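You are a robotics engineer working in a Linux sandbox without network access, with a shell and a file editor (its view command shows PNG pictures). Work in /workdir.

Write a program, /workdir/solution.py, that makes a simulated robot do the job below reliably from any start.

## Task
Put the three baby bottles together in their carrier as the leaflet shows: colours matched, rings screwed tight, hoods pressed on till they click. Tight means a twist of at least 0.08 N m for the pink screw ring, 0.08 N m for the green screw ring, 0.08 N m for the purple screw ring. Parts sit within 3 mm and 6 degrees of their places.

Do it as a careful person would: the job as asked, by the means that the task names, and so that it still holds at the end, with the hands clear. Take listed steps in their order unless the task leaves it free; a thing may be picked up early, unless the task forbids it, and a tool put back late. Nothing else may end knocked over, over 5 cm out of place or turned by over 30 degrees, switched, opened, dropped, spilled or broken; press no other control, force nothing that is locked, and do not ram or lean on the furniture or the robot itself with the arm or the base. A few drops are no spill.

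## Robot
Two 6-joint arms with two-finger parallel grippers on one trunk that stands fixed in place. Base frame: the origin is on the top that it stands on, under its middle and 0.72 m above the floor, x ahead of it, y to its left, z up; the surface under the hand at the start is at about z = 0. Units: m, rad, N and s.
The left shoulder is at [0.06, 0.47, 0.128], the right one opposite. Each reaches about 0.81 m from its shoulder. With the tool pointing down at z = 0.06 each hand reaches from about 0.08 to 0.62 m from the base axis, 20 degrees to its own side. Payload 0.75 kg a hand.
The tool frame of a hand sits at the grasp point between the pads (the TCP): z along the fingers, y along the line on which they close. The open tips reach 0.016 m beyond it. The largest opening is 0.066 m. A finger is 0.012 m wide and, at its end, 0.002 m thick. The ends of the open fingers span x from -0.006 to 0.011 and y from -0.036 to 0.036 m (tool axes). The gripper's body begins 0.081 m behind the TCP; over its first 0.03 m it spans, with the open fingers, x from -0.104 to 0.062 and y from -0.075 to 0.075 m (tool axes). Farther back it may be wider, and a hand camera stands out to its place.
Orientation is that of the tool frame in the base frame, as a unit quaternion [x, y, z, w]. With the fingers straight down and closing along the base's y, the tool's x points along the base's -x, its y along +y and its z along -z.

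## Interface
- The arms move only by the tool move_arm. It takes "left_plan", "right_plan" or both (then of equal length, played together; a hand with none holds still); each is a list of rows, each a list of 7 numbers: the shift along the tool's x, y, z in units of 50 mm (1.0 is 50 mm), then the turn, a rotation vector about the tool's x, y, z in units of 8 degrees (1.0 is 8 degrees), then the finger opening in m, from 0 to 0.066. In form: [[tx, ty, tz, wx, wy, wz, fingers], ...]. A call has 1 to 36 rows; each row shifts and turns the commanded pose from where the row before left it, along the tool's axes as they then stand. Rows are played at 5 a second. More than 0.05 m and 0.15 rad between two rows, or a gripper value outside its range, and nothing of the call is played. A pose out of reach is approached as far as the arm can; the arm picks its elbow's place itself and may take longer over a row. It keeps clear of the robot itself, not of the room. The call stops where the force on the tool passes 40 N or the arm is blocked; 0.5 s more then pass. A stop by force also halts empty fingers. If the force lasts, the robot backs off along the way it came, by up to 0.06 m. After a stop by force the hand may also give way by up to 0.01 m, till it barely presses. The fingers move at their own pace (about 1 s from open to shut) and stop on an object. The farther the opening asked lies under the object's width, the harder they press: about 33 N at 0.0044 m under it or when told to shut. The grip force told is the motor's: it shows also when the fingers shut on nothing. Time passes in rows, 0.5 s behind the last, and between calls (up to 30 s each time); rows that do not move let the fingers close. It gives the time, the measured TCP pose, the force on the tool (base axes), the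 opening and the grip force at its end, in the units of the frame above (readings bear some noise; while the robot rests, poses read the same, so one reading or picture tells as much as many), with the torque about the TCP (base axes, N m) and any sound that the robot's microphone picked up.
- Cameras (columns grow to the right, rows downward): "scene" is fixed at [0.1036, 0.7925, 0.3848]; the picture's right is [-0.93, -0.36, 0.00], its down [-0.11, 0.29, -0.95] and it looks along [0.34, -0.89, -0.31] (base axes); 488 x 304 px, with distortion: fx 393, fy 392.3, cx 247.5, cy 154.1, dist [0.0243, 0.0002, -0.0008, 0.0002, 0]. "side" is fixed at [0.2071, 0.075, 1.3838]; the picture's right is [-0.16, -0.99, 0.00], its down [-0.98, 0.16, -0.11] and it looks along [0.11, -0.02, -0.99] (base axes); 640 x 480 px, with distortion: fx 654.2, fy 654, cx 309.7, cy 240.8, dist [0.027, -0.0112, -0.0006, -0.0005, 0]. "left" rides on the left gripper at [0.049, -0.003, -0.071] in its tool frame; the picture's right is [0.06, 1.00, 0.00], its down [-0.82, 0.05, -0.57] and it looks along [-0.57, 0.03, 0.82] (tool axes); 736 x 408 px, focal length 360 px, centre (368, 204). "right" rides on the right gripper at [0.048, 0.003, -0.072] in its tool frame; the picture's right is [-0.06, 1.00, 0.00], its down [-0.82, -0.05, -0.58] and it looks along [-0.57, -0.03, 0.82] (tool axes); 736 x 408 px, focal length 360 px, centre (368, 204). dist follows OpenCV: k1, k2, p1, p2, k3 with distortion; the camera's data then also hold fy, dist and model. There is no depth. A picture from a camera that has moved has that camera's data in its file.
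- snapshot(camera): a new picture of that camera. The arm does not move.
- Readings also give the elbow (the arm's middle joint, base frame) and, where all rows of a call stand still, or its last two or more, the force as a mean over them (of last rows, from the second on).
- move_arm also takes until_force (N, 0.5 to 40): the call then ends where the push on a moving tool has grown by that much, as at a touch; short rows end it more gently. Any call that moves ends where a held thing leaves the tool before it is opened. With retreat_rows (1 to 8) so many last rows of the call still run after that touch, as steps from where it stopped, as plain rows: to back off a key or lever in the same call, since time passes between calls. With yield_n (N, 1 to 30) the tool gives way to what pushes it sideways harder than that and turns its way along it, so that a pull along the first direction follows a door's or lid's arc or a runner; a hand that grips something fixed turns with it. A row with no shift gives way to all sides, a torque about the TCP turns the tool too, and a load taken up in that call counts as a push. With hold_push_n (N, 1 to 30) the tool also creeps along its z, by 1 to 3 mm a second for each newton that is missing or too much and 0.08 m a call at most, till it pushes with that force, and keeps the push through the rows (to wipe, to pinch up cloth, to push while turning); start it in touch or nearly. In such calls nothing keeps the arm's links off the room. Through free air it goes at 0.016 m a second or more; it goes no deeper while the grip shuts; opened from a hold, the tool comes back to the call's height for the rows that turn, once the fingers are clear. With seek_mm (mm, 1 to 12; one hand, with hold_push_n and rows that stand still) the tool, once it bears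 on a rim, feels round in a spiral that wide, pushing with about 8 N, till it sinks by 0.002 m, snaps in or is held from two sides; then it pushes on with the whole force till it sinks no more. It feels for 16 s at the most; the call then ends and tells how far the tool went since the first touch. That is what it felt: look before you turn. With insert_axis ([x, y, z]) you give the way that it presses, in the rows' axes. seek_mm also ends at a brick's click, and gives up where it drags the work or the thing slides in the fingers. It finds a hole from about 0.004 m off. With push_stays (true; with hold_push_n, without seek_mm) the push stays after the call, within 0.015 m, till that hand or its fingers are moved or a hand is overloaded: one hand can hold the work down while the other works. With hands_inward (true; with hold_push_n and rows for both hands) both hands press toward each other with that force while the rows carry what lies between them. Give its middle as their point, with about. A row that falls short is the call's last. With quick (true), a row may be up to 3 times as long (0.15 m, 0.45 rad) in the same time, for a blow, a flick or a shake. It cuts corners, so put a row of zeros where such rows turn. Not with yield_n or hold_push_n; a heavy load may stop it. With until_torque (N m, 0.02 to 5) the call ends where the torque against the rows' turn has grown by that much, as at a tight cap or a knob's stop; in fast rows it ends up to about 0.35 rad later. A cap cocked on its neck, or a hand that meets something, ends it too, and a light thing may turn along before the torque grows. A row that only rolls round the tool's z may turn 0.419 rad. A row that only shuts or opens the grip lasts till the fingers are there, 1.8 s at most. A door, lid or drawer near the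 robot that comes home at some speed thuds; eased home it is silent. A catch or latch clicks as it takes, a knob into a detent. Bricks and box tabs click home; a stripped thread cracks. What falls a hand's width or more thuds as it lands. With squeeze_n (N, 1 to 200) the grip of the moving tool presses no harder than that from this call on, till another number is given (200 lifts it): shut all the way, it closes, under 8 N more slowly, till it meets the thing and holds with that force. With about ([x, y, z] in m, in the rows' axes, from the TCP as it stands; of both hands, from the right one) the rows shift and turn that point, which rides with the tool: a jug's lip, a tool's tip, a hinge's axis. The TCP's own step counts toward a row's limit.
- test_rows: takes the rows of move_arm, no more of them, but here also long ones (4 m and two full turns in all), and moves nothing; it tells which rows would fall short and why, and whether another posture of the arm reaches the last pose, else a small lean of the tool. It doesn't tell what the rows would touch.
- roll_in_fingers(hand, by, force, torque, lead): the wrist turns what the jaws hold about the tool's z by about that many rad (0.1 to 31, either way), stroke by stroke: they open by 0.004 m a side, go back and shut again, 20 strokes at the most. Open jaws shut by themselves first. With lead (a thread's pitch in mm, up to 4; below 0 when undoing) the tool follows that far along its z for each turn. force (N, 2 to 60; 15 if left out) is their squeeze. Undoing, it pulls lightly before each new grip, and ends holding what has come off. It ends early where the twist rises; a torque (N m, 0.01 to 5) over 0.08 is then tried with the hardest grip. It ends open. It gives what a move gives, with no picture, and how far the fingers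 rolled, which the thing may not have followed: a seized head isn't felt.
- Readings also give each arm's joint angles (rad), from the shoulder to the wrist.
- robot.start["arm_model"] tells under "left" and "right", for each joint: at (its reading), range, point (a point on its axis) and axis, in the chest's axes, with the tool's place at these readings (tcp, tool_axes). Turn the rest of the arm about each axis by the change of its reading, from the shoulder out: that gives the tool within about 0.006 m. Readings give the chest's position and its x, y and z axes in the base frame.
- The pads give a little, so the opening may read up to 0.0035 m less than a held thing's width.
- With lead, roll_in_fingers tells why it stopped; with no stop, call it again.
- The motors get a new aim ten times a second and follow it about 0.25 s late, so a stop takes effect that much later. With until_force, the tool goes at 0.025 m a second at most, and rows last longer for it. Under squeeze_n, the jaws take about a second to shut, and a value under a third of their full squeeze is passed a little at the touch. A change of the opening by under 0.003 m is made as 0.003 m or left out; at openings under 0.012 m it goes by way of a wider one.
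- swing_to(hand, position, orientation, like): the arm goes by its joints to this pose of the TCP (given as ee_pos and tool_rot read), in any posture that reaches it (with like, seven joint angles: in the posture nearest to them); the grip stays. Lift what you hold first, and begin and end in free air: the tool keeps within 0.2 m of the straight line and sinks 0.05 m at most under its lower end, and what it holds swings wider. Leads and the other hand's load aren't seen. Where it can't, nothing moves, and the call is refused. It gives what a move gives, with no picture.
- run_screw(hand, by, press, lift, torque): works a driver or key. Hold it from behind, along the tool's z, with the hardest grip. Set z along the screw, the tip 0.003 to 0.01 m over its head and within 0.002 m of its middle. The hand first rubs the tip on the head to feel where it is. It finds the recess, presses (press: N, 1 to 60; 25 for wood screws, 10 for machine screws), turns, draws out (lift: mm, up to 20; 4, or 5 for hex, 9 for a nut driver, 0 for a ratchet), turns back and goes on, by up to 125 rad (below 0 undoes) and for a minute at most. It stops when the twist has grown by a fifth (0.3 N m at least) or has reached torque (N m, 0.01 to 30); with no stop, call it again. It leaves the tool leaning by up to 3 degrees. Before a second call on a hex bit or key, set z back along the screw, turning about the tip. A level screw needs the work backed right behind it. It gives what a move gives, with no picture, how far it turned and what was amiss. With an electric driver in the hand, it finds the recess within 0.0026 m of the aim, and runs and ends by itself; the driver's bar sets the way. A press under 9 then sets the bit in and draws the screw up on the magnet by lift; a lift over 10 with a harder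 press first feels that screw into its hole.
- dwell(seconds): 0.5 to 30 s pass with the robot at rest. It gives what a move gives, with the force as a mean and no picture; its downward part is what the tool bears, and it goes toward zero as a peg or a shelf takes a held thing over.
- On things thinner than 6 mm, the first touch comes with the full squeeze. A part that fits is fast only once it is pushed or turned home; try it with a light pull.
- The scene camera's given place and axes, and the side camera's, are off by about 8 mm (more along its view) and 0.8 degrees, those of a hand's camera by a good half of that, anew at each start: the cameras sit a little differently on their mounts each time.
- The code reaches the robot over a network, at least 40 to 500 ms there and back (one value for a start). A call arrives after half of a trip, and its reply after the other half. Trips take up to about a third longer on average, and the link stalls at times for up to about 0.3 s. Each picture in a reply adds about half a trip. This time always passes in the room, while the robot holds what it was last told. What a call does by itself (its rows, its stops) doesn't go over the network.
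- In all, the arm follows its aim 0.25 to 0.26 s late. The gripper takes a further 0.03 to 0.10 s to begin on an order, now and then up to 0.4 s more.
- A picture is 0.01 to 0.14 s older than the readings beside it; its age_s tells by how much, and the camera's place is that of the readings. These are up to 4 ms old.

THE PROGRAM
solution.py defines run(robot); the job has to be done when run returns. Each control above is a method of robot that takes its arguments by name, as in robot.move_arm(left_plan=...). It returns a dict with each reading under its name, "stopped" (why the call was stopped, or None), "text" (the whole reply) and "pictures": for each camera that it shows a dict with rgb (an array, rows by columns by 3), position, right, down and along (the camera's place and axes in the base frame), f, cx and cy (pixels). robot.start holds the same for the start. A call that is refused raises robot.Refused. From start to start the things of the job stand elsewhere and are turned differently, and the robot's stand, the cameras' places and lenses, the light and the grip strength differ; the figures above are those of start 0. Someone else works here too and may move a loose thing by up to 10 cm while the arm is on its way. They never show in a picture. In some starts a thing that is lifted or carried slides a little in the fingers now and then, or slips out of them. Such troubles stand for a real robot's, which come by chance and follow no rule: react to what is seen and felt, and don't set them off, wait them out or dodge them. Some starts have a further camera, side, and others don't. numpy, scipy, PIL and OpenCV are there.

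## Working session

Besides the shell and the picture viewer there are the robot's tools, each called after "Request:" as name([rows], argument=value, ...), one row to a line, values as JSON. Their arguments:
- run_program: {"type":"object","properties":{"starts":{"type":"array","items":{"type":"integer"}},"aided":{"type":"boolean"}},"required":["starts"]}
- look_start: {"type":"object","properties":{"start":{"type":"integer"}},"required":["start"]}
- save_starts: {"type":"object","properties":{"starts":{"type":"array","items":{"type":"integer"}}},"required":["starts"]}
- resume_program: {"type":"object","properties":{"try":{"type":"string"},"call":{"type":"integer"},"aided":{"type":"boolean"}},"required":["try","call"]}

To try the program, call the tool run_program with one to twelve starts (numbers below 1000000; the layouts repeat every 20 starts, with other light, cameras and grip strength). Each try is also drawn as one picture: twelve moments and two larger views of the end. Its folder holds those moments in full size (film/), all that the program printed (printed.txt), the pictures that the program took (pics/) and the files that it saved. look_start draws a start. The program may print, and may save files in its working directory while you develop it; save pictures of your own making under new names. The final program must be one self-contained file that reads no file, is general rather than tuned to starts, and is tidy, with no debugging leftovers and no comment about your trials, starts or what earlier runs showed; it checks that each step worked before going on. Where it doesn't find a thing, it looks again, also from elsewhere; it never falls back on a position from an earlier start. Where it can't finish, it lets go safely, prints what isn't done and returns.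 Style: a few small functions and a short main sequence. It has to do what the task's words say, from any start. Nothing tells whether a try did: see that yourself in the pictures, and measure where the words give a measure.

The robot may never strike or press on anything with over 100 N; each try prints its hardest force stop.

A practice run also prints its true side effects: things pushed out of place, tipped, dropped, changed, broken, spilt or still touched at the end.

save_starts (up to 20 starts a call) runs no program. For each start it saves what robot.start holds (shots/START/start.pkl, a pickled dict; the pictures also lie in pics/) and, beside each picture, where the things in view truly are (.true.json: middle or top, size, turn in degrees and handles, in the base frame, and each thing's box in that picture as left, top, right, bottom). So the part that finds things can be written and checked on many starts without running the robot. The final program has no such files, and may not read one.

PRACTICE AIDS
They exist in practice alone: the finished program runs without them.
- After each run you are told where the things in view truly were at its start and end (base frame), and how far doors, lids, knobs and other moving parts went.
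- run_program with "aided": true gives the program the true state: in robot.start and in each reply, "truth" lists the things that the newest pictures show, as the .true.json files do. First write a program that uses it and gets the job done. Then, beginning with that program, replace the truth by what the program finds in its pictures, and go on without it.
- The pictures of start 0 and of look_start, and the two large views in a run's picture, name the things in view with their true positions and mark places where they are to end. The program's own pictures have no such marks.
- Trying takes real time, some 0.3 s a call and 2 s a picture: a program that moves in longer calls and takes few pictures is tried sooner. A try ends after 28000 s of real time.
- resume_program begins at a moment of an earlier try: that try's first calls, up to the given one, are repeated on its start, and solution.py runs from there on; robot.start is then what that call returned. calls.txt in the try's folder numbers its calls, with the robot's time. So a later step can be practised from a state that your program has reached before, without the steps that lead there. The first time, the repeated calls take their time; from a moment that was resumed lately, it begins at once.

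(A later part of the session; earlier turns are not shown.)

```bash
cd /workdir; sed -n 1,420p solution.py
```

```text
"""Assemble three baby bottles in their carrier: bottles, valves, teats, screw rings, hoods.

The hand cameras do all the seeing. Each arm first calibrates itself on the carrier's sockets and on
its own fingers; after that every part is located by fitting its outline, on the table and in the hand.
Units are metres and radians, except where a name says degrees.
"""
import itertools
from dataclasses import dataclass, replace

import cv2
import numpy as np
from scipy.spatial.transform import Rotation

UP = np.array([0.0, 0.0, 1.0])
COLOURS = ("pink", "green", "purple")
HUES = {"pink": 348, "green": 105, "purple": 265, "blue": 200, "amber": 38}
MAT_TOP = 0.008
SOCKET_FLOOR = 0.016
SOCKET_PITCH = 0.088
WIDE_OPEN = 0.066


class Trouble(Exception):
    """A step did not work; the message says what was seen or felt."""


# ---------------------------------------------------------------- geometry

def unit(v):
    return v / (np.linalg.norm(v, axis=-1, keepdims=True) + 1e-12)


def turn(vector):
    return cv2.Rodrigues(np.asarray(vector, float))[0]


def rotvec(R):
    return Rotation.from_matrix(R).as_rotvec()


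def spin(axis, angle):
    """Rotation about the x (0), y (1) or z (2) axis."""
    return turn(np.eye(3)[axis] * angle)


def angle_between(a, b):
    return np.arctan2(np.linalg.norm(np.cross(a, b)), np.dot(a, b))


def swing(a, b):
    """The smallest rotation that takes direction a to direction b."""
    normal = np.cross(a, b)
    if np.linalg.norm(normal) < 1e-9:
        normal = np.cross(a, [0.6, 0.8, 0.0])
    return turn(unit(normal) * angle_between(a, b))


@dataclass
class Pose:
    p: np.ndarray
    R: np.ndarray

    def __matmul__(self, other):
        return Pose(self.p + self.R @ other.p, self.R @ other.R)

    def inverse(self):
        return Pose(-self.R.T @ self.p, self.R.T)

    def apply(self, points):
        return points @ self.R.T + self.p

    def shifted(self, offset):
        return Pose(self.p + offset, self.R)

    def twist_to(self, other):
        return np.r_[other.p - self.p, rotvec(other.R @ self.R.T)]

    def twisted(self, twist):
        return Pose(self.p + twist[:3], turn(twist[3:]) @ self.R)

    @property
    def axis(self):
        return self.R[:, 2]


def upright(point):
    return Pose(np.array(point, float), np.eye(3))


class Shape:
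    """A turned part, given by its profile: (radius, height) in mm, from the foot up the outside."""

    CELL = 0.00025

    def __init__(self, profile, creases=(), step=0.002):
        self.profile = np.array(profile, float) / 1000
        self.radius, self.height = self.profile.max(0)
        edge = np.diff(self.profile, axis=0)
        normal = unit(edge[:, ::-1] * [1, -1])
        circles, walls = [], []
        for i, (r, h) in enumerate(self.profile[:-1]):
            if i > 0 and r > 0 and edge[i - 1, 0] * edge[i, 1] > edge[i - 1, 1] * edge[i, 0]:
                n = int(2 * np.pi * r / step)
                circles += [(r, h, (k + 0.5) * 2 * np.pi / n, *normal[i - 1], *normal[i], i in creases) for k in range(n)]
            if normal[i, 0] > 0.05:
                n = max(1, round(np.hypot(*edge[i]) / step))
                walls += [(*(self.profile[i] + edge[i] * (k + 0.5) / n), *normal[i], side)
                          for k in range(n) for side in (1, -1)]
        self.circles, self.walls = np.array(circles).T, np.array(walls).T
        section = np.zeros((480, 320), np.uint8)
        corners = np.round((self.profile / self.CELL + [160, 20]) * 16).astype(np.int32)
        cv2.fillPoly(section, [corners], 1, shift=4)
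        section[:, :160] = section[:, 160:][:, ::-1]
        self.section = cv2.erode(section, np.ones((3, 3), np.uint8))[:, 160:] > 0

    def contour(self, eye):
        """Points, tangents and outward normals of the edges seen from eye, and which are outline."""
        rho, azimuth = np.hypot(eye[0], eye[1]) + 1e-9, np.arctan2(eye[1], eye[0])
        r, h, a, nr0, nh0, nr1, nh1, crease = self.circles
        front0 = nr0 * (rho * np.cos(a) - r) + nh0 * (eye[2] - h) > 0
        front1 = nr1 * (rho * np.cos(a) - r) + nh1 * (eye[2] - h) > 0
        outline = front0 != front1
        on_circles = np.array([r, h, a, nr0 + nr1, nh0 + nh1, 0 * r + 1, outline])[:, outline | (front0 & (crease > 0))]
        r, h, nr, nh, side = self.walls
        cosine = (nr * r + nh * (h - eye[2])) / (nr * rho)
        on_walls = np.array([r, h, side * np.arccos(np.clip(cosine, -1, 1)), nr, nh, 0 * r, 0 * r + 1])[:, abs(cosine) < 1]
        r, h, a, nr, nh, round_, outline = np.hstack([on_circles, on_walls])[..., None]
        out = np.hstack([np.cos(a + azimuth), np.sin(a + azimuth), 0 * a])
        tangents = np.where(round_ > 0, np.cross(UP, out), UP * nr - out * nh)
        return out * r + UP * h, tangents, out * nr + UP * nh, outline[:, 0] > 0

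    def hides(self, points, eye):
        """Which points (in the part's frame) the part hides from eye."""
        way = unit(eye - points)
        span = np.hypot(self.radius, self.height / 2)
        to_middle = UP * self.height / 2 - points
        nearest = (to_middle * way).sum(1)
        hidden = (to_middle ** 2).sum(1) - nearest ** 2 < span ** 2
        reach = np.maximum(nearest[hidden] - span, 0.001)[:, None] + np.arange(0, 2 * span, 0.0013)
        path = points[hidden, None] + way[hidden, None] * reach[..., None]
        column = np.minimum(np.hypot(path[..., 0], path[..., 1]) / self.CELL + 0.5, 159).astype(int)
        row = np.clip(path[..., 2] / self.CELL + 20.5, 0, 479).astype(int)
        hidden[hidden] = self.section[row, column].any(1)
        return hidden

    def farthest(self, directions):
        """The part's farthest points in these directions, all in its own frame."""
        level = directions * [1, 1, 0]
        in_section = np.stack([np.linalg.norm(level, axis=-1), directions[..., 2]], -1)
        corner = self.profile[np.argmax(in_section @ self.profile.T, -1)]
        return unit(level) * corner[..., :1] + UP * corner[..., 1:]

    def resting(self, spot, tilt, heading):
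        """The part's pose with its middle over spot and its lowest point level with it, tilted toward heading (degrees)."""
        R = spin(2, np.radians(heading)) @ spin(1, np.radians(tilt))
        return Pose(spot - R[:, 2] * [1, 1, 0] * self.height / 2 - UP * (R[2] @ self.farthest(-R[2])), R)

    def radius_at(self, height):
        row = self.section[int(np.clip(height, 0.001, self.height - 0.001) / self.CELL) + 20]
        return (np.nonzero(row)[0].max() + 1) * self.CELL


SHAPES = {
    "socket": Shape([(26.6, 0), (31.4, 0), (31.4, 27.8), (27.6, 27.8), (26.5, 25.4), (26.6, 0.1)], (2,), 0.003),
    "bottle": Shape([(0, 0), (23.3, 0), (26, 3), (26, 76.8), (24.5, 83), (21, 87.5), (19.9, 89), (19.55, 104.1), (16.3, 104.1),
                     (16.3, 88), (0, 88)], (7, 8), 0.0025),
    "valve": Shape([(0, 0), (14.1, 0), (15.9, 2), (15.9, 11.3), (19.1, 11.3), (19.2, 14.4), (7, 14.4), (7, 24), (6, 25.4),
                    (0, 25.4)], (5, 8), 0.0012),
    "teat": Shape([(0, 0), (18.9, 0), (19.2, 3.4), (14.35, 3.4), (14.35, 13.8), (12.5, 19.5), (8.65, 24), (5.2, 29.2),
                   (6, 36.6), (4.05, 41), (0, 41)], (2, 9), 0.0012),
    "ring": Shape([(21, 0), (24.4, 0), (24.9, 15.8), (20.7, 17), (20.8, 22.7), (15, 22.7), (15, 18), (21, 18), (21, 0.1)],
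                  (4, 5), 0.0015),
    "hood": Shape([(0, 0), (24.4, 0), (24.4, 27.7), (21.9, 37.9), (14, 44.5), (0, 46.3)], (), 0.001),
}


@dataclass(eq=False)
class Thing:
    kind: str
    colour: str
    pose: Pose  # of the middle of its foot
    hold: Pose = None  # the same in the tool frame, while a hand holds it
    squash: float = 1.0  # what the fingers leave of its width along its y

    @property
    def shape(self):
        return SHAPES[self.kind]

    @property
    def name(self):
        return f"{self.colour} {self.kind}"

    @property
    def middle(self):
        return self.point(self.shape.height / 2)

    @property
    def tilt(self):
        """Of its axis from upright, in degrees."""
        return np.degrees(angle_between(self.pose.axis, UP))

    def point(self, height):
        return self.pose.p + self.pose.axis * height

    def farthest(self, directions):
        return self.pose.apply(self.shape.farthest(directions @ self.pose.R))

    def to_base(self, points):
        return self.pose.apply(points * [1, self.squash, 1])

    def from_base(self, points):
        return self.pose.inverse().apply(points) / [1, self.squash, 1]


# ---------------------------------------------------------------- pictures

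# The visible outline of a finger in the tool frame; y counts from the pad.
FINGER_OUTLINE = np.array([[17.3, 22.3, -30], [8.18, 2.19, 15.8], [6.61, 0.06, 15.8], [-1.41, -0.05, 15.6],
                           [-19.8, 5.12, -35]]) / 1000


def finger_outline(opening, side):
    return (FINGER_OUTLINE + [0, opening / 2, 0]) * [1, side, 1]


class View:
    """A hand camera's picture, with the joint readings and finger opening that go with it."""

    def __init__(self, picture, arm, joints, opening):
        self.arm, self.joints, self.opening = arm, joints, opening
        self.focal, self.centre = picture["f"], np.array([picture["cx"], picture["cy"]]) - 0.5
        image = cv2.GaussianBlur(picture["rgb"].astype(np.float32), (0, 0), 0.7)
        pixels = image[::4, ::4].reshape(-1, 3)
        pixels = pixels[(pixels.mean(1) > 50) & (pixels.max(1) < 252)]
        chroma, grey = pixels / pixels.mean(1, keepdims=True), np.ones(3)
        for tolerance in (0.2, 0.1, 0.05):
            greyish = abs(chroma - grey).max(1) < tolerance
            grey = np.median(chroma[greyish], 0) if greyish.sum() > 100 else grey
        self.image = (image / grey).astype(np.float32)
        self.vivid = 2 * self.image - self.image.mean(2, keepdims=True)
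        self.size = np.array(image.shape[1::-1])
        self.tints = {}
        self.relocate()

    def relocate(self):
        """Take over the arm's present calibration."""
        self.tool = self.arm.tool_at(self.joints)
        self.camera = self.tool @ self.arm.mount()
        self.free = np.ones(self.size[::-1], np.uint8)
        for side in (1, -1):
            outline = finger_outline(self.opening, side)
            root = np.array([[-0.028, self.opening / 2 + 0.007, -0.06], [0.02, 0.2, -0.06], [0.021, 0.2, -0.03]]) * [1, side, 1]
            corners = self.project(self.tool.apply(np.vstack([outline, root])))
            cv2.fillPoly(self.free, [np.round(corners).astype(np.int32)], 0)
        self.free = cv2.erode(self.free, np.ones((7, 7), np.uint8), borderType=cv2.BORDER_CONSTANT, borderValue=0) > 0

    def project(self, points):
        local = (points - self.camera.p) @ self.camera.R
        return local[..., :2] / np.maximum(local[..., 2:], 1e-3) * self.focal + self.centre

    def lookup(self, layer, pixels):
        index = np.clip(np.round(pixels), 0, self.size - 1).astype(int)
        return layer[index[..., 1], index[..., 0]]

    def tint(self, colour):
        """How surely each pixel has this colour, from 0 to 255."""
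        if colour not in self.tints:
            hue, saturation, value = cv2.split(cv2.cvtColor(self.image, cv2.COLOR_RGB2HSV))
            vivid = np.clip((saturation * value / (value + 15) - 0.09) / 0.12, 0, 1)
            alike = np.clip((32 - abs((hue - HUES[colour] + 180) % 360 - 180)) / 10, 0, 1)
            self.tints[colour] = (255 * vivid * alike).astype(np.uint8)
        return self.tints[colour]

    def slopes(self, points, normals):
        """How far each point's image moves along its normal when the point moves."""
        local = (points - self.camera.p) @ self.camera.R
        inward = -(normals * local[:, :2]).sum(1) / local[:, 2]
        return np.column_stack([normals, inward]) @ self.camera.R.T * (self.focal / local[:, 2:])

    def visible_contour(self, thing, others=()):
        """The thing's edges that nothing hides: points, pixels, outward normals, outline flags."""
        local, tangents, normals, outline = thing.shape.contour(thing.from_base(self.camera.p))
        points = thing.to_base(local)
        pixels = self.project(points)
        keep = self.lookup(self.free, pixels) & (points[:, 2] > -0.01)
        for body in (thing, *others):
            keep[keep] = ~body.shape.hides(body.from_base(points[keep]), body.from_base(self.camera.p))
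        points, pixels = points[keep], pixels[keep]
        across = unit(self.project(thing.to_base((local + 1e-4 * tangents)[keep])) - pixels)[:, ::-1] * [1, -1]
        outward = self.project(thing.to_base((local + 1e-4 * normals)[keep])) - pixels
        return points, pixels, across * np.sign((across * outward).sum(1))[:, None], outline[keep]


def scan(layer, pixels, normals, offsets):
    """Profiles of an image layer across edges."""
    total = 0
    for along in (-1.5, 0, 1.5):
        spots = (pixels + along * normals[:, ::-1] * [1, -1])[:, None] + normals[:, None] * offsets[:, None]
        spots = spots.astype(np.float32)
        total = total + cv2.remap(layer, spots[..., 0], spots[..., 1], cv2.INTER_LINEAR, borderMode=cv2.BORDER_REPLICATE) / 3
    return total


def strongest(steps, offsets, window):
    """Offset and height of each profile's best peak, favouring those near the middle."""
    rows = np.arange(len(steps))
    k = np.clip(np.argmax(steps * np.exp(-0.5 * (offsets / window) ** 2), 1), 1, len(offsets) - 2)
    for _ in range(2):
        k = np.clip(k + np.argmax([steps[rows, k - 1], steps[rows, k], steps[rows, k + 1]], 0) - 1, 1, len(offsets) - 2)
    before, peak, after = steps[rows, k - 1], steps[rows, k], steps[rows, k + 1]
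    fine = np.clip((before - after) / (2 * np.minimum(before - 2 * peak + after, -1e-6)), -1, 1)
    return offsets[k] + (offsets[1] - offsets[0]) * fine, peak * (peak >= np.maximum(before, after))


def edge_options(view, thing, window, others=()):
    """Where the thing's edges might be, up to window pixels off its contour.

    Gives the contour's points, pixels and normals, and for each a few shifts with their likelihoods.
    """
    points, pixels, normals, _ = view.visible_contour(thing, others)
    if len(points) == 0:
        return points, pixels, normals, np.zeros((0, 4)), np.zeros((0, 4))
    offsets = np.arange(-window - 5, window + 5.1, 0.5)
    profile = scan(view.vivid, pixels, normals, offsets)
    steps = np.linalg.norm(profile[:, 10:-8] - profile[:, 8:-10], axis=2)
    before, step, after = steps[:, :-2], steps[:, 1:-1], steps[:, 2:]
    shifts = offsets[10:-10] + 0.25 * (before - after) / np.minimum(before - 2 * step + after, -1e-6)
    tint = scan(view.tint(thing.colour), pixels, normals, offsets) / 255
    inside, outside = np.maximum(tint[:, :-20], tint[:, 6:-14]), tint[:, 14:-6]
    likely = ((step >= before) & (step > after)) * step ** 2 / (step ** 2 + 25) * (0.15 + 0.85 * inside) * (1 - 0.4 * outside)
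    likely *= view.lookup(view.free, pixels[:, None] + normals[:, None] * offsets[10:-10, None])
    best = np.argsort(-likely, axis=1)[:, :4]
    return points, pixels, normals, np.take_along_axis(shifts, best, 1).clip(-99, 99), np.take_along_axis(likely, best, 1)


def find_edges(view, thing, others=()):
    """Pair the contour of a well fitted thing with the picture's edges: points, pixels and normals."""
    points, pixels, normals, shifts, likely = edge_options(view, thing, 2, others)
    likely = likely * np.exp(-shifts ** 2 / 4)
    shift, found = np.take_along_axis(shifts, likely.argmax(1)[:, None], 1), likely.max(1) > 0.15
    return points[found], (pixels + normals * shift)[found], normals[found]


def misfit(view, points, pixels, normals):
    return ((view.project(points) - pixels) * normals).sum(1)


def robust_step(errors, jacobian, scale, drift, spread):
    """One Gauss-Newton step that discounts outliers and holds drift (from a prior) within its spread."""
    weighted = jacobian.T / (scale ** 2 + errors ** 2) / 4
    return -np.linalg.solve(weighted @ jacobian + np.diag(spread ** -2.0), weighted @ errors + drift / spread ** 2)


def best_twist(shifts, likely, jacobian, drift, spread, window, tries):
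    """The small motion that lays a contour onto the most edges, climbed to from random guesses: (score, twist).

    Straying costs a little, so that a thing is taken to be where it was expected unless the edges say otherwise.
    """
    random, usual = np.random.default_rng(0), spread / 5
    twists = random.normal(size=(tries, 6)) * spread
    reach = np.r_[0, random.uniform(0, 0.6 * window, tries - 1)]
    twists *= np.minimum(reach / np.sqrt(((twists @ jacobian.T) ** 2).mean(1)), 2)[:, None]
    products = jacobian[:, :, None] * jacobian[:, None]
    for decay in (0.6, 0.4, 0.3, 0.2, 0.1, 0.05, 0, 0):
        scale = (1 + reach * decay)[:, None, None].astype(np.float32)
        misses = (shifts - (twists @ jacobian.T)[..., None]).astype(np.float32)
        pull = likely / (scale + misses ** 2 / scale) ** 2
        stiffness = 3 / ((usual + decay * spread) ** 2 + (twists + drift) ** 2)
        normal = np.tensordot(pull.sum(2), products, 1) + stiffness[:, None] * np.eye(6)
        twists += np.linalg.solve(normal, ((pull * misses).sum(2) @ jacobian - (twists + drift) * stiffness)[..., None])[..., 0]
    misses = shifts - (twists @ jacobian.T)[..., None]
    scores = (likely * np.exp(-misses ** 2 / 1.5)).max(2).sum(1) - 2 * np.log1p(((twists + drift) / usual) ** 2).sum(1)
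    return scores.max(), twists[scores.argmax()]


def fit(views, things, others, spread, window, restarts=0, pivot=None):
    """Move things, as one rigid group, onto their edges in the views.

    spread is how far they may be off, along and about the pivot's axes; window is how far, in pixels, edges are sought.
    """
    first = pivot or Pose(np.mean([thing.middle for thing in things], 0), swing(UP, things[0].pose.axis))
    spread = np.array(spread)
    members = [first.inverse() @ thing.pose for thing in things]

    def move_to(group):
        for thing, member in zip(things, members):
            thing.pose = group @ member

    def twisted(group, twist):
        return group.twisted((twist.reshape(2, 3) @ first.R.T).ravel())

    def improved(group, size, tries):
        move_to(group)
        pieces = []
        for view, thing in itertools.product(views, things):
            rest = [*others, *(each for each in things if each is not thing)]
            points, _, normals, *options = edge_options(view, thing, round(size), rest)
            slopes = view.slopes(points, normals)
            pieces.append((*options, np.hstack([slopes @ first.R, np.cross(points - group.p, slopes) @ first.R])))
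        edges = [np.vstack(part) for part in zip(*pieces)]
        if not edges or len(edges[0]) < 10:
            return -np.inf, group
        drift = (first.twist_to(group).reshape(2, 3) @ first.R).ravel()
        score, twist = best_twist(*[part[::1 + len(part) * tries // 30000] for part in edges], drift, spread, size, tries)
        return score, twisted(group, twist)

    results = []
    for guess in [np.zeros(6), *np.random.default_rng(0).normal(size=(restarts, 6)) * spread]:
        group = twisted(first, guess)
        for size, tries in ((window, 60), (window / 2, 20), (3, 6), (2, 1)):
            score, group = improved(group, size, tries)
        results.append((score, group))
    move_to(max(results, key=lambda result: result[0])[1])


def agreement(views, thing, others=(), tolerance=1.2):
    """The share of the thing's visible outline that has its colour inside and an edge at the right place."""
    good = tried = 0
    for view in views:
        _, pixels, normals, outline = view.visible_contour(thing, others)
```

```bash
cd /workdir; sed -n 420,850p solution.py
```

```text
        _, pixels, normals, outline = view.visible_contour(thing, others)
        pixels, normals = pixels[outline], normals[outline]
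        if len(pixels) < 10:
            continue
        offsets = np.arange(-4, 4.1, 0.5)
        profile = scan(view.vivid, pixels, normals, offsets)
        shift, height = strongest(np.linalg.norm(profile[:, 2:] - profile[:, :-2], axis=2), offsets[1:-1], 2)
        coloured = scan(view.tint(thing.colour), pixels, normals, np.array([-6, -4, -2.5])).max(1) > 100
        good += (coloured & (height > 4) & (abs(shift) < tolerance)).sum()
        tried += len(pixels)
    return good / (tried + 10)


def fit_any_way_up(views, thing, others):
    """Fit a thing that may stand, lean, lie or be upside down on the table about where it is; its agreement."""
    spot, results = np.r_[thing.middle[:2], MAT_TOP * 0.6], []
    for tilt, heading in [(0, 0), (180, 0), *itertools.product((35, 90, 125), range(0, 360, 45))]:
        thing.pose = thing.shape.resting(spot, tilt, heading)
        for size in (1, 0.4):
            fit(views, [thing], others, size * np.array([0.012, 0.012, 0.012, 0.35, 0.35, 0.01]), 20 * size)
        results.append((agreement(views, thing, others, 1.6), thing.pose))
    score, thing.pose = max(results, key=lambda result: result[0] + 0.05 * (result[1].axis[2] > 0.75))
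    return score


def template_scores(views, thing, places):
    """With thing shifted by each of these places: how well its colour ends at its outline, over all views."""
    total = count = 0
    angles = np.radians([-50, -10, 10, 50, 90, 130, 170, 190, 230, 270])[:, None, None]
    for view in views:
        sight = unit(places + thing.middle - view.camera.p)
        aside = unit(np.cross(sight, thing.pose.axis))
        outward = np.cos(angles) * aside + np.sin(angles) * np.cross(aside, sight)
        rim = places + thing.farthest(outward)
        inner, outer = view.project(rim - 0.004 * outward), view.project(rim + 0.005 * outward)
        seen, tint = view.lookup(view.free, inner) & view.lookup(view.free, outer), view.tint(thing.colour)
        total += (seen * (view.lookup(tint, inner) / 255) * (1 - view.lookup(tint, outer) / 255)).sum(0)
        count += seen.sum(0)
    return total / (count + 4)


def best_places(places, scores, count, apart=0.02):
    """The highest local peaks of a score map."""
    scores, peaks = scores.copy(), []
    while len(peaks) < count and len(scores) and scores.max() > 0.2:
        peaks.append(places[scores.argmax()])
        scores[np.linalg.norm(places - peaks[-1], axis=1) < apart] = 0
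    return peaks


def coloured_places(views, thing):
    """The places on the table that would put thing in a patch of its colour, if it were shifted by them."""
    x, y = np.meshgrid(np.arange(0.0, 0.7, 0.004), np.arange(-0.62, 0.62, 0.004))
    places = np.column_stack([x.ravel(), y.ravel(), np.full(x.size, MAT_TOP * 0.75)])
    votes, seen = np.zeros(len(places)), np.zeros(len(places))
    for view in views:
        pixels = view.project(places + thing.middle)
        free = view.lookup(view.free, pixels)
        votes += free & (view.lookup(cv2.dilate(view.tint(thing.colour), np.ones((31, 31), np.uint8)), pixels) > 128)
        seen += free
    return places[votes > 0.5 * seen]


def facing(views, thing, most=4):
    """The views that show the most of a thing, all by the one arm that sees it best."""
    amounts = [len(view.visible_contour(thing)[0]) / np.linalg.norm(view.camera.p - thing.middle) for view in views]
    ranked = [views[k] for k in np.argsort(amounts)[::-1] if amounts[k] > 0]
    return [view for view in ranked if view.arm is ranked[0].arm][:most]


def filled(views, thing):
    """The share of a thing's axis that shows its colour, which tells a hood from a ring."""
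    axis = np.array([thing.point(share * thing.shape.height) for share in (0.1, 0.3, 0.5, 0.7, 0.9)])
    tints = [view.lookup(view.tint(thing.colour), pixel)
             for view in views for pixel in view.project(axis) if view.lookup(view.free, pixel)]
    return np.mean(np.greater(tints, 100)) if tints else 0


def search(views, kind, colour, count, others, fallen=False):
    """Candidates for things of one kind and colour that stand on the table, or else rest on it anyhow: (agreement, thing)."""
    ways = [(90, 0), (90, 45), (90, 90), (90, 135), (180, 0)] if fallen else [(0, 0)]
    models = [Thing(kind, colour, SHAPES[kind].resting(np.zeros(3), *way)) for way in ways]
    places, found = coloured_places(views, models[0]), []
    for other in others:
        places = places[np.linalg.norm((places - other.middle)[:, :2], axis=1) > other.shape.radius + 0.008]
    for place in best_places(places, np.max([template_scores(views, model, places) for model in models], 0), count + 2):
        thing = replace(models[0], pose=models[0].pose.shifted(place))
        best = facing(views, thing)
        if fallen:
            fit_any_way_up(best, thing, others)
        else:
            fit(best, [thing], others, (0.01, 0.01, 0.004, 0.25, 0.25, 0.01), 10)
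        distinct = min(np.max(template_scores(best, thing, np.zeros((1, 3)))) / 0.65, 1)
        found.append((agreement(best, thing, others, 1.6) * distinct * (filled(best, thing) if kind == "hood" else 1), thing))
    return found

# ---------------------------------------------------------------- arms

UPPER_ARM, FOREARM, HAND = np.array([0.05955, 0, 0.3]), 0.3, 0.1997
FINGERS_DOWN = np.diag([-1.0, 1, -1])
JOINT_LOW = np.array([-3.0, -1.75, 0.27, -2.2, 0.2, -2.95])
JOINT_HIGH = np.array([3.0, 1.19, 2.95, 2.2, 2.15, 2.95])
STIFFNESS = np.array([43, 265, 227, 78, 37, 10.4])
WRIST, ELBOW_AND_WRIST, SHOULDER_AND_WRIST = [3, 4], [2, 3, 4], [1, 3, 4]
# Calibration: joint offsets (6), shift (3) and tilt (2) of the arm's foot, shift (3) and turn (3) of its camera.
CALIBRATION_SPREAD = np.r_[0.015, 0.01, 0.01, 0.04, 0.04, 0.03, 0.006, 0.006, 0.003, 0.006, 0.006, [0.006] * 3, [0.01] * 3]


def picture_axes(picture):
    return Rotation.from_matrix(np.column_stack([picture["right"], picture["down"], picture["along"]])).as_matrix()


class Arm:
    """One arm: its kinematics, what its readings mean in truth, and its motion against joint friction."""

    def __init__(self, robot, side):
        self.robot, self.side = robot, side
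        self.mirror = np.array([-1, 1, 1, -1, 1, -1]) if side == "left" else np.ones(6)
        self.shoulder = np.add(robot.start["chest position"], robot.start["arm_model"][side]["point"][1])
        self.calibration = np.zeros(len(CALIBRATION_SPREAD))
        self.lags = np.array([[-6.5, -33, -14, -2, -4, -3], [5, -8, -3, 1, 0, 3]]) / 1000
        self.grip, self.held, self.clicks = WIDE_OPEN, None, []
        self.read(robot.start)
        self.aim, self.force = self.joints.copy(), 0
        self.sent = None
        picture = robot.start["pictures"][side]
        model = self.nominal(np.delete(robot.start["arm_model"][side]["at"], 2) * self.mirror)
        self.given_mount = model.inverse() @ Pose(np.array(picture["position"]), picture_axes(picture))

    def nominal(self, q):
        R = spin(2, q[0]) @ spin(1, q[1])
        p = self.shoulder + R @ UPPER_ARM
        R = R @ spin(1, q[2] - np.pi / 2)
        p = p + R[:, 0] * FOREARM
        R = R @ spin(0, q[3]) @ spin(1, q[4]) @ spin(0, q[5]) @ spin(1, np.pi / 2)
        return Pose(p + R[:, 2] * HAND, R)

    def foot(self, calibration):
        tilt = turn([*calibration[9:11], 0])
        return Pose(self.shoulder + calibration[6:9] - tilt @ self.shoulder, tilt)

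    def tool_at(self, q, calibration=None):
        """Where the tool truly is at these joint readings."""
        calibration = self.calibration if calibration is None else calibration
        return self.foot(calibration) @ self.nominal(q + calibration[:6])

    def mount(self, calibration=None):
        return self.given_mount.twisted((self.calibration if calibration is None else calibration)[11:])

    @property
    def tool(self):
        return self.tool_at(self.joints)

    def solve(self, tool):
        """The joint readings that truly put the tool there, or None where that is out of reach."""
        pose = self.foot(self.calibration).inverse() @ tool
        wrist, upper = pose.p - HAND * pose.axis - self.shoulder, np.linalg.norm(UPPER_ARM)
        cosine = (wrist @ wrist - upper ** 2 - FOREARM ** 2) / (2 * upper * FOREARM)
        if abs(cosine) >= 1:
            return None
        bend, kink = np.arccos(cosine), np.arctan2(UPPER_ARM[0], UPPER_ARM[2])
        waist = np.arctan2(wrist[1], wrist[0])
        lift = np.arctan2(np.hypot(*wrist[:2]), wrist[2]) - np.arctan2(FOREARM * np.sin(bend), upper + FOREARM * cosine) - kink
        rest = (spin(2, waist) @ spin(1, lift + bend + kink - np.pi / 2)).T @ pose.R @ spin(1, -np.pi / 2)
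        forearm_roll, hand_roll = np.arctan2(rest[1, 0], -rest[2, 0]), np.arctan2(rest[0, 1], rest[0, 2])
        pitch = np.arccos(np.clip(rest[0, 0], -1, 1))
        q = np.r_[waist, lift, bend + kink, forearm_roll, pitch, hand_roll] - self.calibration[:6]
        return q if np.all((q > JOINT_LOW) & (q < JOINT_HIGH)) else None

    def attitude(self, point, tilt=0, roll=0, lean=0):
        """Fingers down over point, then tilted away from the shoulder, leant sideways and rolled (degrees)."""
        heading = np.arctan2(*(point - self.shoulder)[1::-1])
        tilt, roll, lean = np.radians([tilt, roll, lean])
        return spin(2, heading) @ spin(1, -tilt) @ spin(0, lean) @ FINGERS_DOWN @ spin(2, roll)

    def jacobian(self, q):
        here = self.nominal(q)
        return np.column_stack([here.twist_to(self.nominal(q + 1e-5 * step)) / 1e-5 for step in np.eye(6)])

    def read(self, reply):
        """Take in a reply; the rounded joint angles are sharpened with the finer position reading."""
        self.reply = reply
        q = np.delete(reply[f"{self.side}_joint angles"], 2) * self.mirror
        jacobian = self.jacobian(q)[:3]
        gap = reply[f"{self.side}_ee_pos"] - self.nominal(q).p
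        self.joints = q + jacobian.T @ np.linalg.solve(jacobian @ jacobian.T + 0.01 * np.eye(3), gap)
        self.opening = reply[f"{self.side}_opening"]
        if any(line.startswith("heard") and ("snap" in line or "click" in line) for line in reply.get("text", "").splitlines()):
            self.clicks.append(self.tool.p)

    def look(self):
        picture = self.robot.snapshot(camera=self.side)["pictures"][self.side]
        here, jacobian = self.nominal(self.joints), self.jacobian(self.joints)
        gap = here.twist_to(Pose(here.p, picture_axes(picture) @ self.given_mount.R.T))
        joints = self.joints + jacobian.T @ np.linalg.solve(jacobian @ jacobian.T + 0.01 * np.eye(6), gap)
        return View(picture, self, joints, self.opening)

    def span(self, a, b):
        """The size of the move between two joint poses, with turns counted as lengths."""
        twist = self.nominal(a).twist_to(self.nominal(b))
        return max(np.linalg.norm(twist[:3]), np.linalg.norm(twist[3:]) / 3.5, abs(b - a).max() / 4)

    def lag_scale(self, q):
        """The shoulder's sag and friction grow with the arm's reach."""
        pose = self.nominal(q)
        return np.r_[1, 0.2 + 1.6 * np.linalg.norm((pose.p - HAND * pose.axis / 2 - self.shoulder)[:2]), 1, 1, 1, 1]

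    def led(self, q, way):
        """The aim that brings the joints to q, each coming from below (1), from above (-1) or resting (0)."""
        return q + (self.lags.mean(0) + way * (self.lags[1] - self.lags[0]) / 2) * self.lag_scale(q)

    def take_aim(self):
        """Give the arm an absolute aim where it stands: relative rows need a known start, and their sum drifts."""
        aim = self.led(self.joints, 0)
        pose, like = self.nominal(aim), np.insert(aim * self.mirror, 2, 0)
        try:
            self.read(self.robot.swing_to(hand=self.side, position=pose.p.tolist(), like=like.tolist(),
                                          orientation=Rotation.from_matrix(pose.R).as_quat().tolist()))
        except self.robot.Refused:
            aim = self.aim
        self.aim, self.sent, self.force = aim, aim, 0

    def play(self, aims, force=None, **options):
        """Command these joint aims, one a row, while the downward push changes evenly to force."""
        if self.sent is None:
            self.take_aim()
        forces = np.linspace(self.force, self.force if force is None else force, len(aims) + 1)
        sent = [self.sent] + [q - push * self.jacobian(q)[2] / STIFFNESS if push else q for q, push in zip(aims, forces[1:])]
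        poses = [self.nominal(self.sent)]
        for a, b in zip(sent, sent[1:]):
            count = int(self.span(a, b) / 0.04) + 1
            poses += [self.nominal(a + (b - a) * (k + 1) / count) for k in range(count)]
        steps = [a.inverse() @ b for a, b in zip(poses, poses[1:])]
        rows = [[*map(float, np.r_[step.p / 0.05, np.degrees(rotvec(step.R)) / 8, self.grip])] for step in steps]
        self.aim, self.sent, self.force = np.array(aims[-1]), np.array(sent[-1]), forces[-1]
        for first in range(0, len(rows), 36):
            self.read(self.robot.move_arm(**{f"{self.side}_plan": rows[first:first + 36]}, **options))
            if self.reply["stopped"] or "out of reach" in self.reply["text"]:
                self.aim, self.sent, self.force = self.joints.copy(), None, 0
                break
        if self.reply["stopped"]:
            raise Trouble(f"the {self.side} arm was stopped: {self.reply['stopped']}")

    def follow(self, path, pace=0.03, force=0):
        """Run through joint waypoints, about pace metres a row, leading each joint by its known lag."""
        if self.sent is None:
            self.take_aim()
        goals = []
        for a, b in zip([self.joints, *path], path):
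            rows = int(self.span(a, b) / pace) + 1
            goals += [a + (b - a) * (k + 1) / rows for k in range(rows)]
        aims, turned, way = [], self.joints, np.zeros(6)
        for goal in goals:
            moved = abs(goal - turned) > 0.0015
            way, turned = np.where(moved, np.sign(goal - turned), way), np.where(moved, goal, turned)
            aims.append(self.led(goal, way))
        self.play(aims + aims[-1:], force)
        return way

    def glide(self, path, pace=0.03):
        """Follow a path through free air, and learn the joints' lags from where it ends."""
        way = self.follow(path, pace)
        if self.sent is not None and self.joints[2] > 0.55:
            surprise = np.clip((path[-1] - self.joints) / self.lag_scale(self.joints), -0.008, 0.008)
            self.lags += 0.3 * surprise * [way < 0, way > 0]

    def line(self, tool, step=0.012):
        """Joint waypoints of a straight move of the tool."""
        here = self.tool
        twist = here.twist_to(tool)
        count = int(max(np.linalg.norm(twist[:3]), np.linalg.norm(twist[3:]) / 5) / step) + 1
        path = [self.solve(here.twisted(twist * (k + 1) / count)) for k in range(count)]
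        if path[-1] is None:
            raise Trouble(f"the {self.side} hand cannot reach {np.round(tool.p, 3)}")
        return [q for q in path if q is not None]

    def withdraw(self, offset):
        """Shift the tool by offset, or as far that way as it can reach."""
        steps = (self.solve(self.tool.shifted(offset * k / 5)) for k in range(6))
        path = list(itertools.takewhile(lambda q: q is not None, steps))
        if path:
            self.follow(path, 0.012)

    def nudge(self, local, point, movers=ELBOW_AND_WRIST, rows=2):
        """Move a point that rides with the tool by some millimetres with these joints alone; friction holds the others."""
        tool, jacobian, step = self.tool, self.jacobian(self.joints), np.zeros(6)
        jacobian = (jacobian[:3] + np.cross(jacobian[3:].T, tool.R @ local).T)[:, movers]
        step[movers] = np.linalg.lstsq(jacobian, point - tool.apply(local), rcond=0.1)[0]
        aim = self.led(self.joints + step, np.where(step, np.clip(step / 0.002, -1, 1), [0, -0.3, 0, 0, 0, 0]))
        self.play([self.aim + (aim - self.aim) * (k + 1) / rows for k in range(rows)])

    def trim(self, local, point, sideways=0.0008, upward=0.0012):
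        """Nudge until the point that rides with the tool is there, within these tolerances."""
        for _ in range(8):
            gap = point - self.tool.apply(local)
            if abs(gap[2]) < upward and np.hypot(*gap[:2]) < sideways:
                break
            self.nudge(local, point, WRIST if abs(gap[2]) < upward else ELBOW_AND_WRIST)

    def bear(self, force, rows=4):
        """Bear down with about this force where the tool stands, and yield to what holds it sideways."""
        aim = self.led(self.joints, np.array([0, 0.5, 0.5, 0, 0, 0]))
        self.play([self.aim + (aim - self.aim) * (k + 1) / rows for k in range(rows)], force)

    def set_grip(self, opening, squeeze=200):
        """Open or shut the fingers with the joints at rest, and wait until they are there or have stopped."""
        self.grip, before = opening, np.inf
        self.play([self.led(self.joints, 0)], squeeze_n=squeeze)
        while abs(self.opening - before) > 0.0005 and abs(self.opening - opening) > 0.002:
            before = self.opening
            self.wait(0.5)

    def wait(self, seconds):
        self.read(self.robot.dwell(seconds=seconds))

    @property
    def twist(self):
        """The torque that the last joint exerts about the tool's axis, its own friction included."""
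        return -self.tool.axis @ self.reply[f"{self.side}_wrist_torque"]

# ---------------------------------------------------------------- calibration and survey

# Looks at the carrier: distance (m), then tilt, roll and lean of the tool (degrees).
CALIBRATION_LOOKS = [(0.36, 0, -60, 0), (0.27, 25, -80, 15), (0.22, 20, -30, -18), (0.3, 42, 0, 0), (0.2, 10, 10, 15),
                     (0.33, 20, 40, 25), (0.25, 15, 80, -10), (0.34, -5, 30, -22), (0.26, -5, -20, 5)]


def viewpoint(arm, point, distance, tilt=0, roll=0, lean=0, off_axis=16):
    """Joints that put point in the picture's middle column, off_axis degrees from the line of the fingers."""
    sight = np.array([-np.sin(np.radians(off_axis)), 0, np.cos(np.radians(off_axis))])
    for extra in (0, 5, -8, 10, -16, 15, 20, 25, 30, 35, 40):
        R = arm.attitude(point, tilt + extra, roll, lean)
        q = arm.solve(Pose(point - R @ (sight * distance + arm.mount().p), R))
        if q is not None:
            return q
    return None


def carrier_sockets(place):
    """The sockets of a carrier at (x, y, heading)."""
    along = np.array([-np.sin(place[2]), np.cos(place[2]), 0])
    return [Thing("socket", colour, upright(np.r_[place[:2], SOCKET_FLOOR] + along * SOCKET_PITCH * k))
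            for colour, k in zip(COLOURS, (1, 0, -1))]


def rim_map(view, colour, places):
    """For a socket at each place: the share of its rim in view that has its colour, less that of its surroundings."""
    angles = np.linspace(0, 2 * np.pi, 12, endpoint=False)
    circle = np.column_stack([np.cos(angles), np.sin(angles), 0 * angles])
    rims = view.project(places[:, None] + 0.028 * circle + UP * 0.026)
    around = view.project(places[:, None] + 0.047 * circle + UP * 0.018)
    seen = view.lookup(view.free, rims)
    tint = view.tint(colour)
    return (seen * view.lookup(tint, rims)).sum(1) / 255 / (seen.sum(1) + 3) - view.lookup(tint, around).mean(1) / 255


def find_carrier(view):
    """Where one picture shows three sockets in a row: (score, (x, y, heading))."""
    step = 0.004
    x, y = np.meshgrid(np.arange(0.1, 0.62, step), np.arange(-0.45, 0.45, step), indexing="ij")
    places = np.column_stack([x.ravel(), y.ravel(), np.full(x.size, SOCKET_FLOOR)])
    pink, green, purple = (cv2.dilate(rim_map(view, colour, places).reshape(x.shape), np.ones((3, 3))) for colour in COLOURS)
    best = (-1, None)
    for heading in np.radians(np.arange(0, 360, 4)):
        shift = np.round(np.array([-np.sin(heading), np.cos(heading)]) * SOCKET_PITCH / step).astype(int)
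        maps = np.array([np.roll(pink, -shift, (0, 1)), green, np.roll(purple, shift, (0, 1))])
        scores = cv2.GaussianBlur((maps.mean(0) + maps.min(0)) / 2, (0, 0), 1)
        if scores.max() > best[0]:
            best = (scores.max(), np.array([*places[scores.argmax(), :2], heading]))
    return best


def finger_edges(views):
    """The fingers' edges in the tool frame, paired with those in the pictures' common foreground."""
    view = views[0]
    backdrop = np.log(np.percentile([v.image.mean(2) for v in views], 80, axis=0) + 5).astype(np.float32)
    pieces = [(k, t) for k, count in ((0, 20), (2, 8), (3, 30)) for t in np.linspace(0.1, 0.9, count)]
    local, ahead = (np.array([outline[k] + (outline[k + 1] - outline[k]) * (t + lead)
                              for outline in (finger_outline(view.opening, side) for side in (1, -1)) for k, t in pieces])
                    for lead in (0, 0.01))
    first = view.camera
    for window in (45, 30, 15, 6, 3, 2):
        points = view.tool.apply(local)
        pixels = view.project(points)
        normals = unit(view.project(view.tool.apply(ahead)) - pixels)[:, ::-1] * [1, -1] * -np.sign(local[:, 1:2])
        offsets = np.arange(-window - 2, window + 2.1, 0.5)
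        profile = scan(backdrop, pixels, normals, offsets)
        shift, height = strongest(np.maximum(profile[:, 2:] - profile[:, :-2], 0), offsets[1:-1], window)
        pixels = pixels + normals * shift[:, None]
        keep = (height > 0.08) & np.all((pixels > 3) & (pixels < view.size - 4), 1)
        for scale in (window, window / 2, window / 4):
            slopes = -view.slopes(points[keep], normals[keep])
            jacobian = np.hstack([slopes, np.cross(points[keep] - view.camera.p, slopes)])
            errors = misfit(view, points[keep], pixels[keep], normals[keep])
            step = robust_step(errors, jacobian, scale, first.twist_to(view.camera), CALIBRATION_SPREAD[11:])
            view.camera = view.camera.twisted(step)
    view.arm.calibration[11:] = view.arm.given_mount.twist_to(view.tool.inverse() @ view.camera)
    for other in views:
        other.relocate()
    return view, local[keep], pixels[keep], normals[keep]


def socket_edges(view, place):
    """The sockets' edges in the carrier's frame, paired with those in one picture; None if they are not seen."""
    sockets = carrier_sockets(place)
    x, y = np.meshgrid(*[np.arange(-0.07, 0.071, 0.003)] * 2)
    shifts = np.column_stack([x.ravel(), y.ravel(), 0 * x.ravel()])
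    shift = shifts[np.argmax(sum(rim_map(view, s.colour, s.pose.p + shifts) for s in sockets))]
    for socket in sockets:
        socket.pose = socket.pose.shifted(shift)
    fit([view], sockets, (), (0.015, 0.015, 0.015, 0.1, 0.1, 0.1), 16, 2)
    if sorted(agreement([view], socket, sockets) for socket in sockets)[1] < 0.5:
        return None
    carrier = sockets[1].pose @ Pose(np.zeros(3), spin(2, place[2]))
    points, pixels, normals = (np.vstack(part) for part in list(zip(*[find_edges(view, s, sockets) for s in sockets])))
    return view, carrier.inverse().apply(points), pixels, normals


def calibrate(arms, place, on_sockets, on_fingers):
    """Adjust both arms' calibrations and the carrier's place so that all paired edges agree."""
    size = len(CALIBRATION_SPREAD)
    spread = np.r_[CALIBRATION_SPREAD, CALIBRATION_SPREAD, 1, 1, 1]
    state = np.r_[arms[0].calibration, arms[1].calibration, place]

    def seen_from_camera(view, on_hand, state):
        calibration = state[arms.index(view.arm) * size:][:size]
        if on_hand:
            return view.arm.mount(calibration).inverse()
        carrier = Pose(np.r_[state[-3:-1], SOCKET_FLOOR], spin(2, state[-1]))
        return (view.arm.tool_at(view.joints, calibration) @ view.arm.mount(calibration)).inverse() @ carrier
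```

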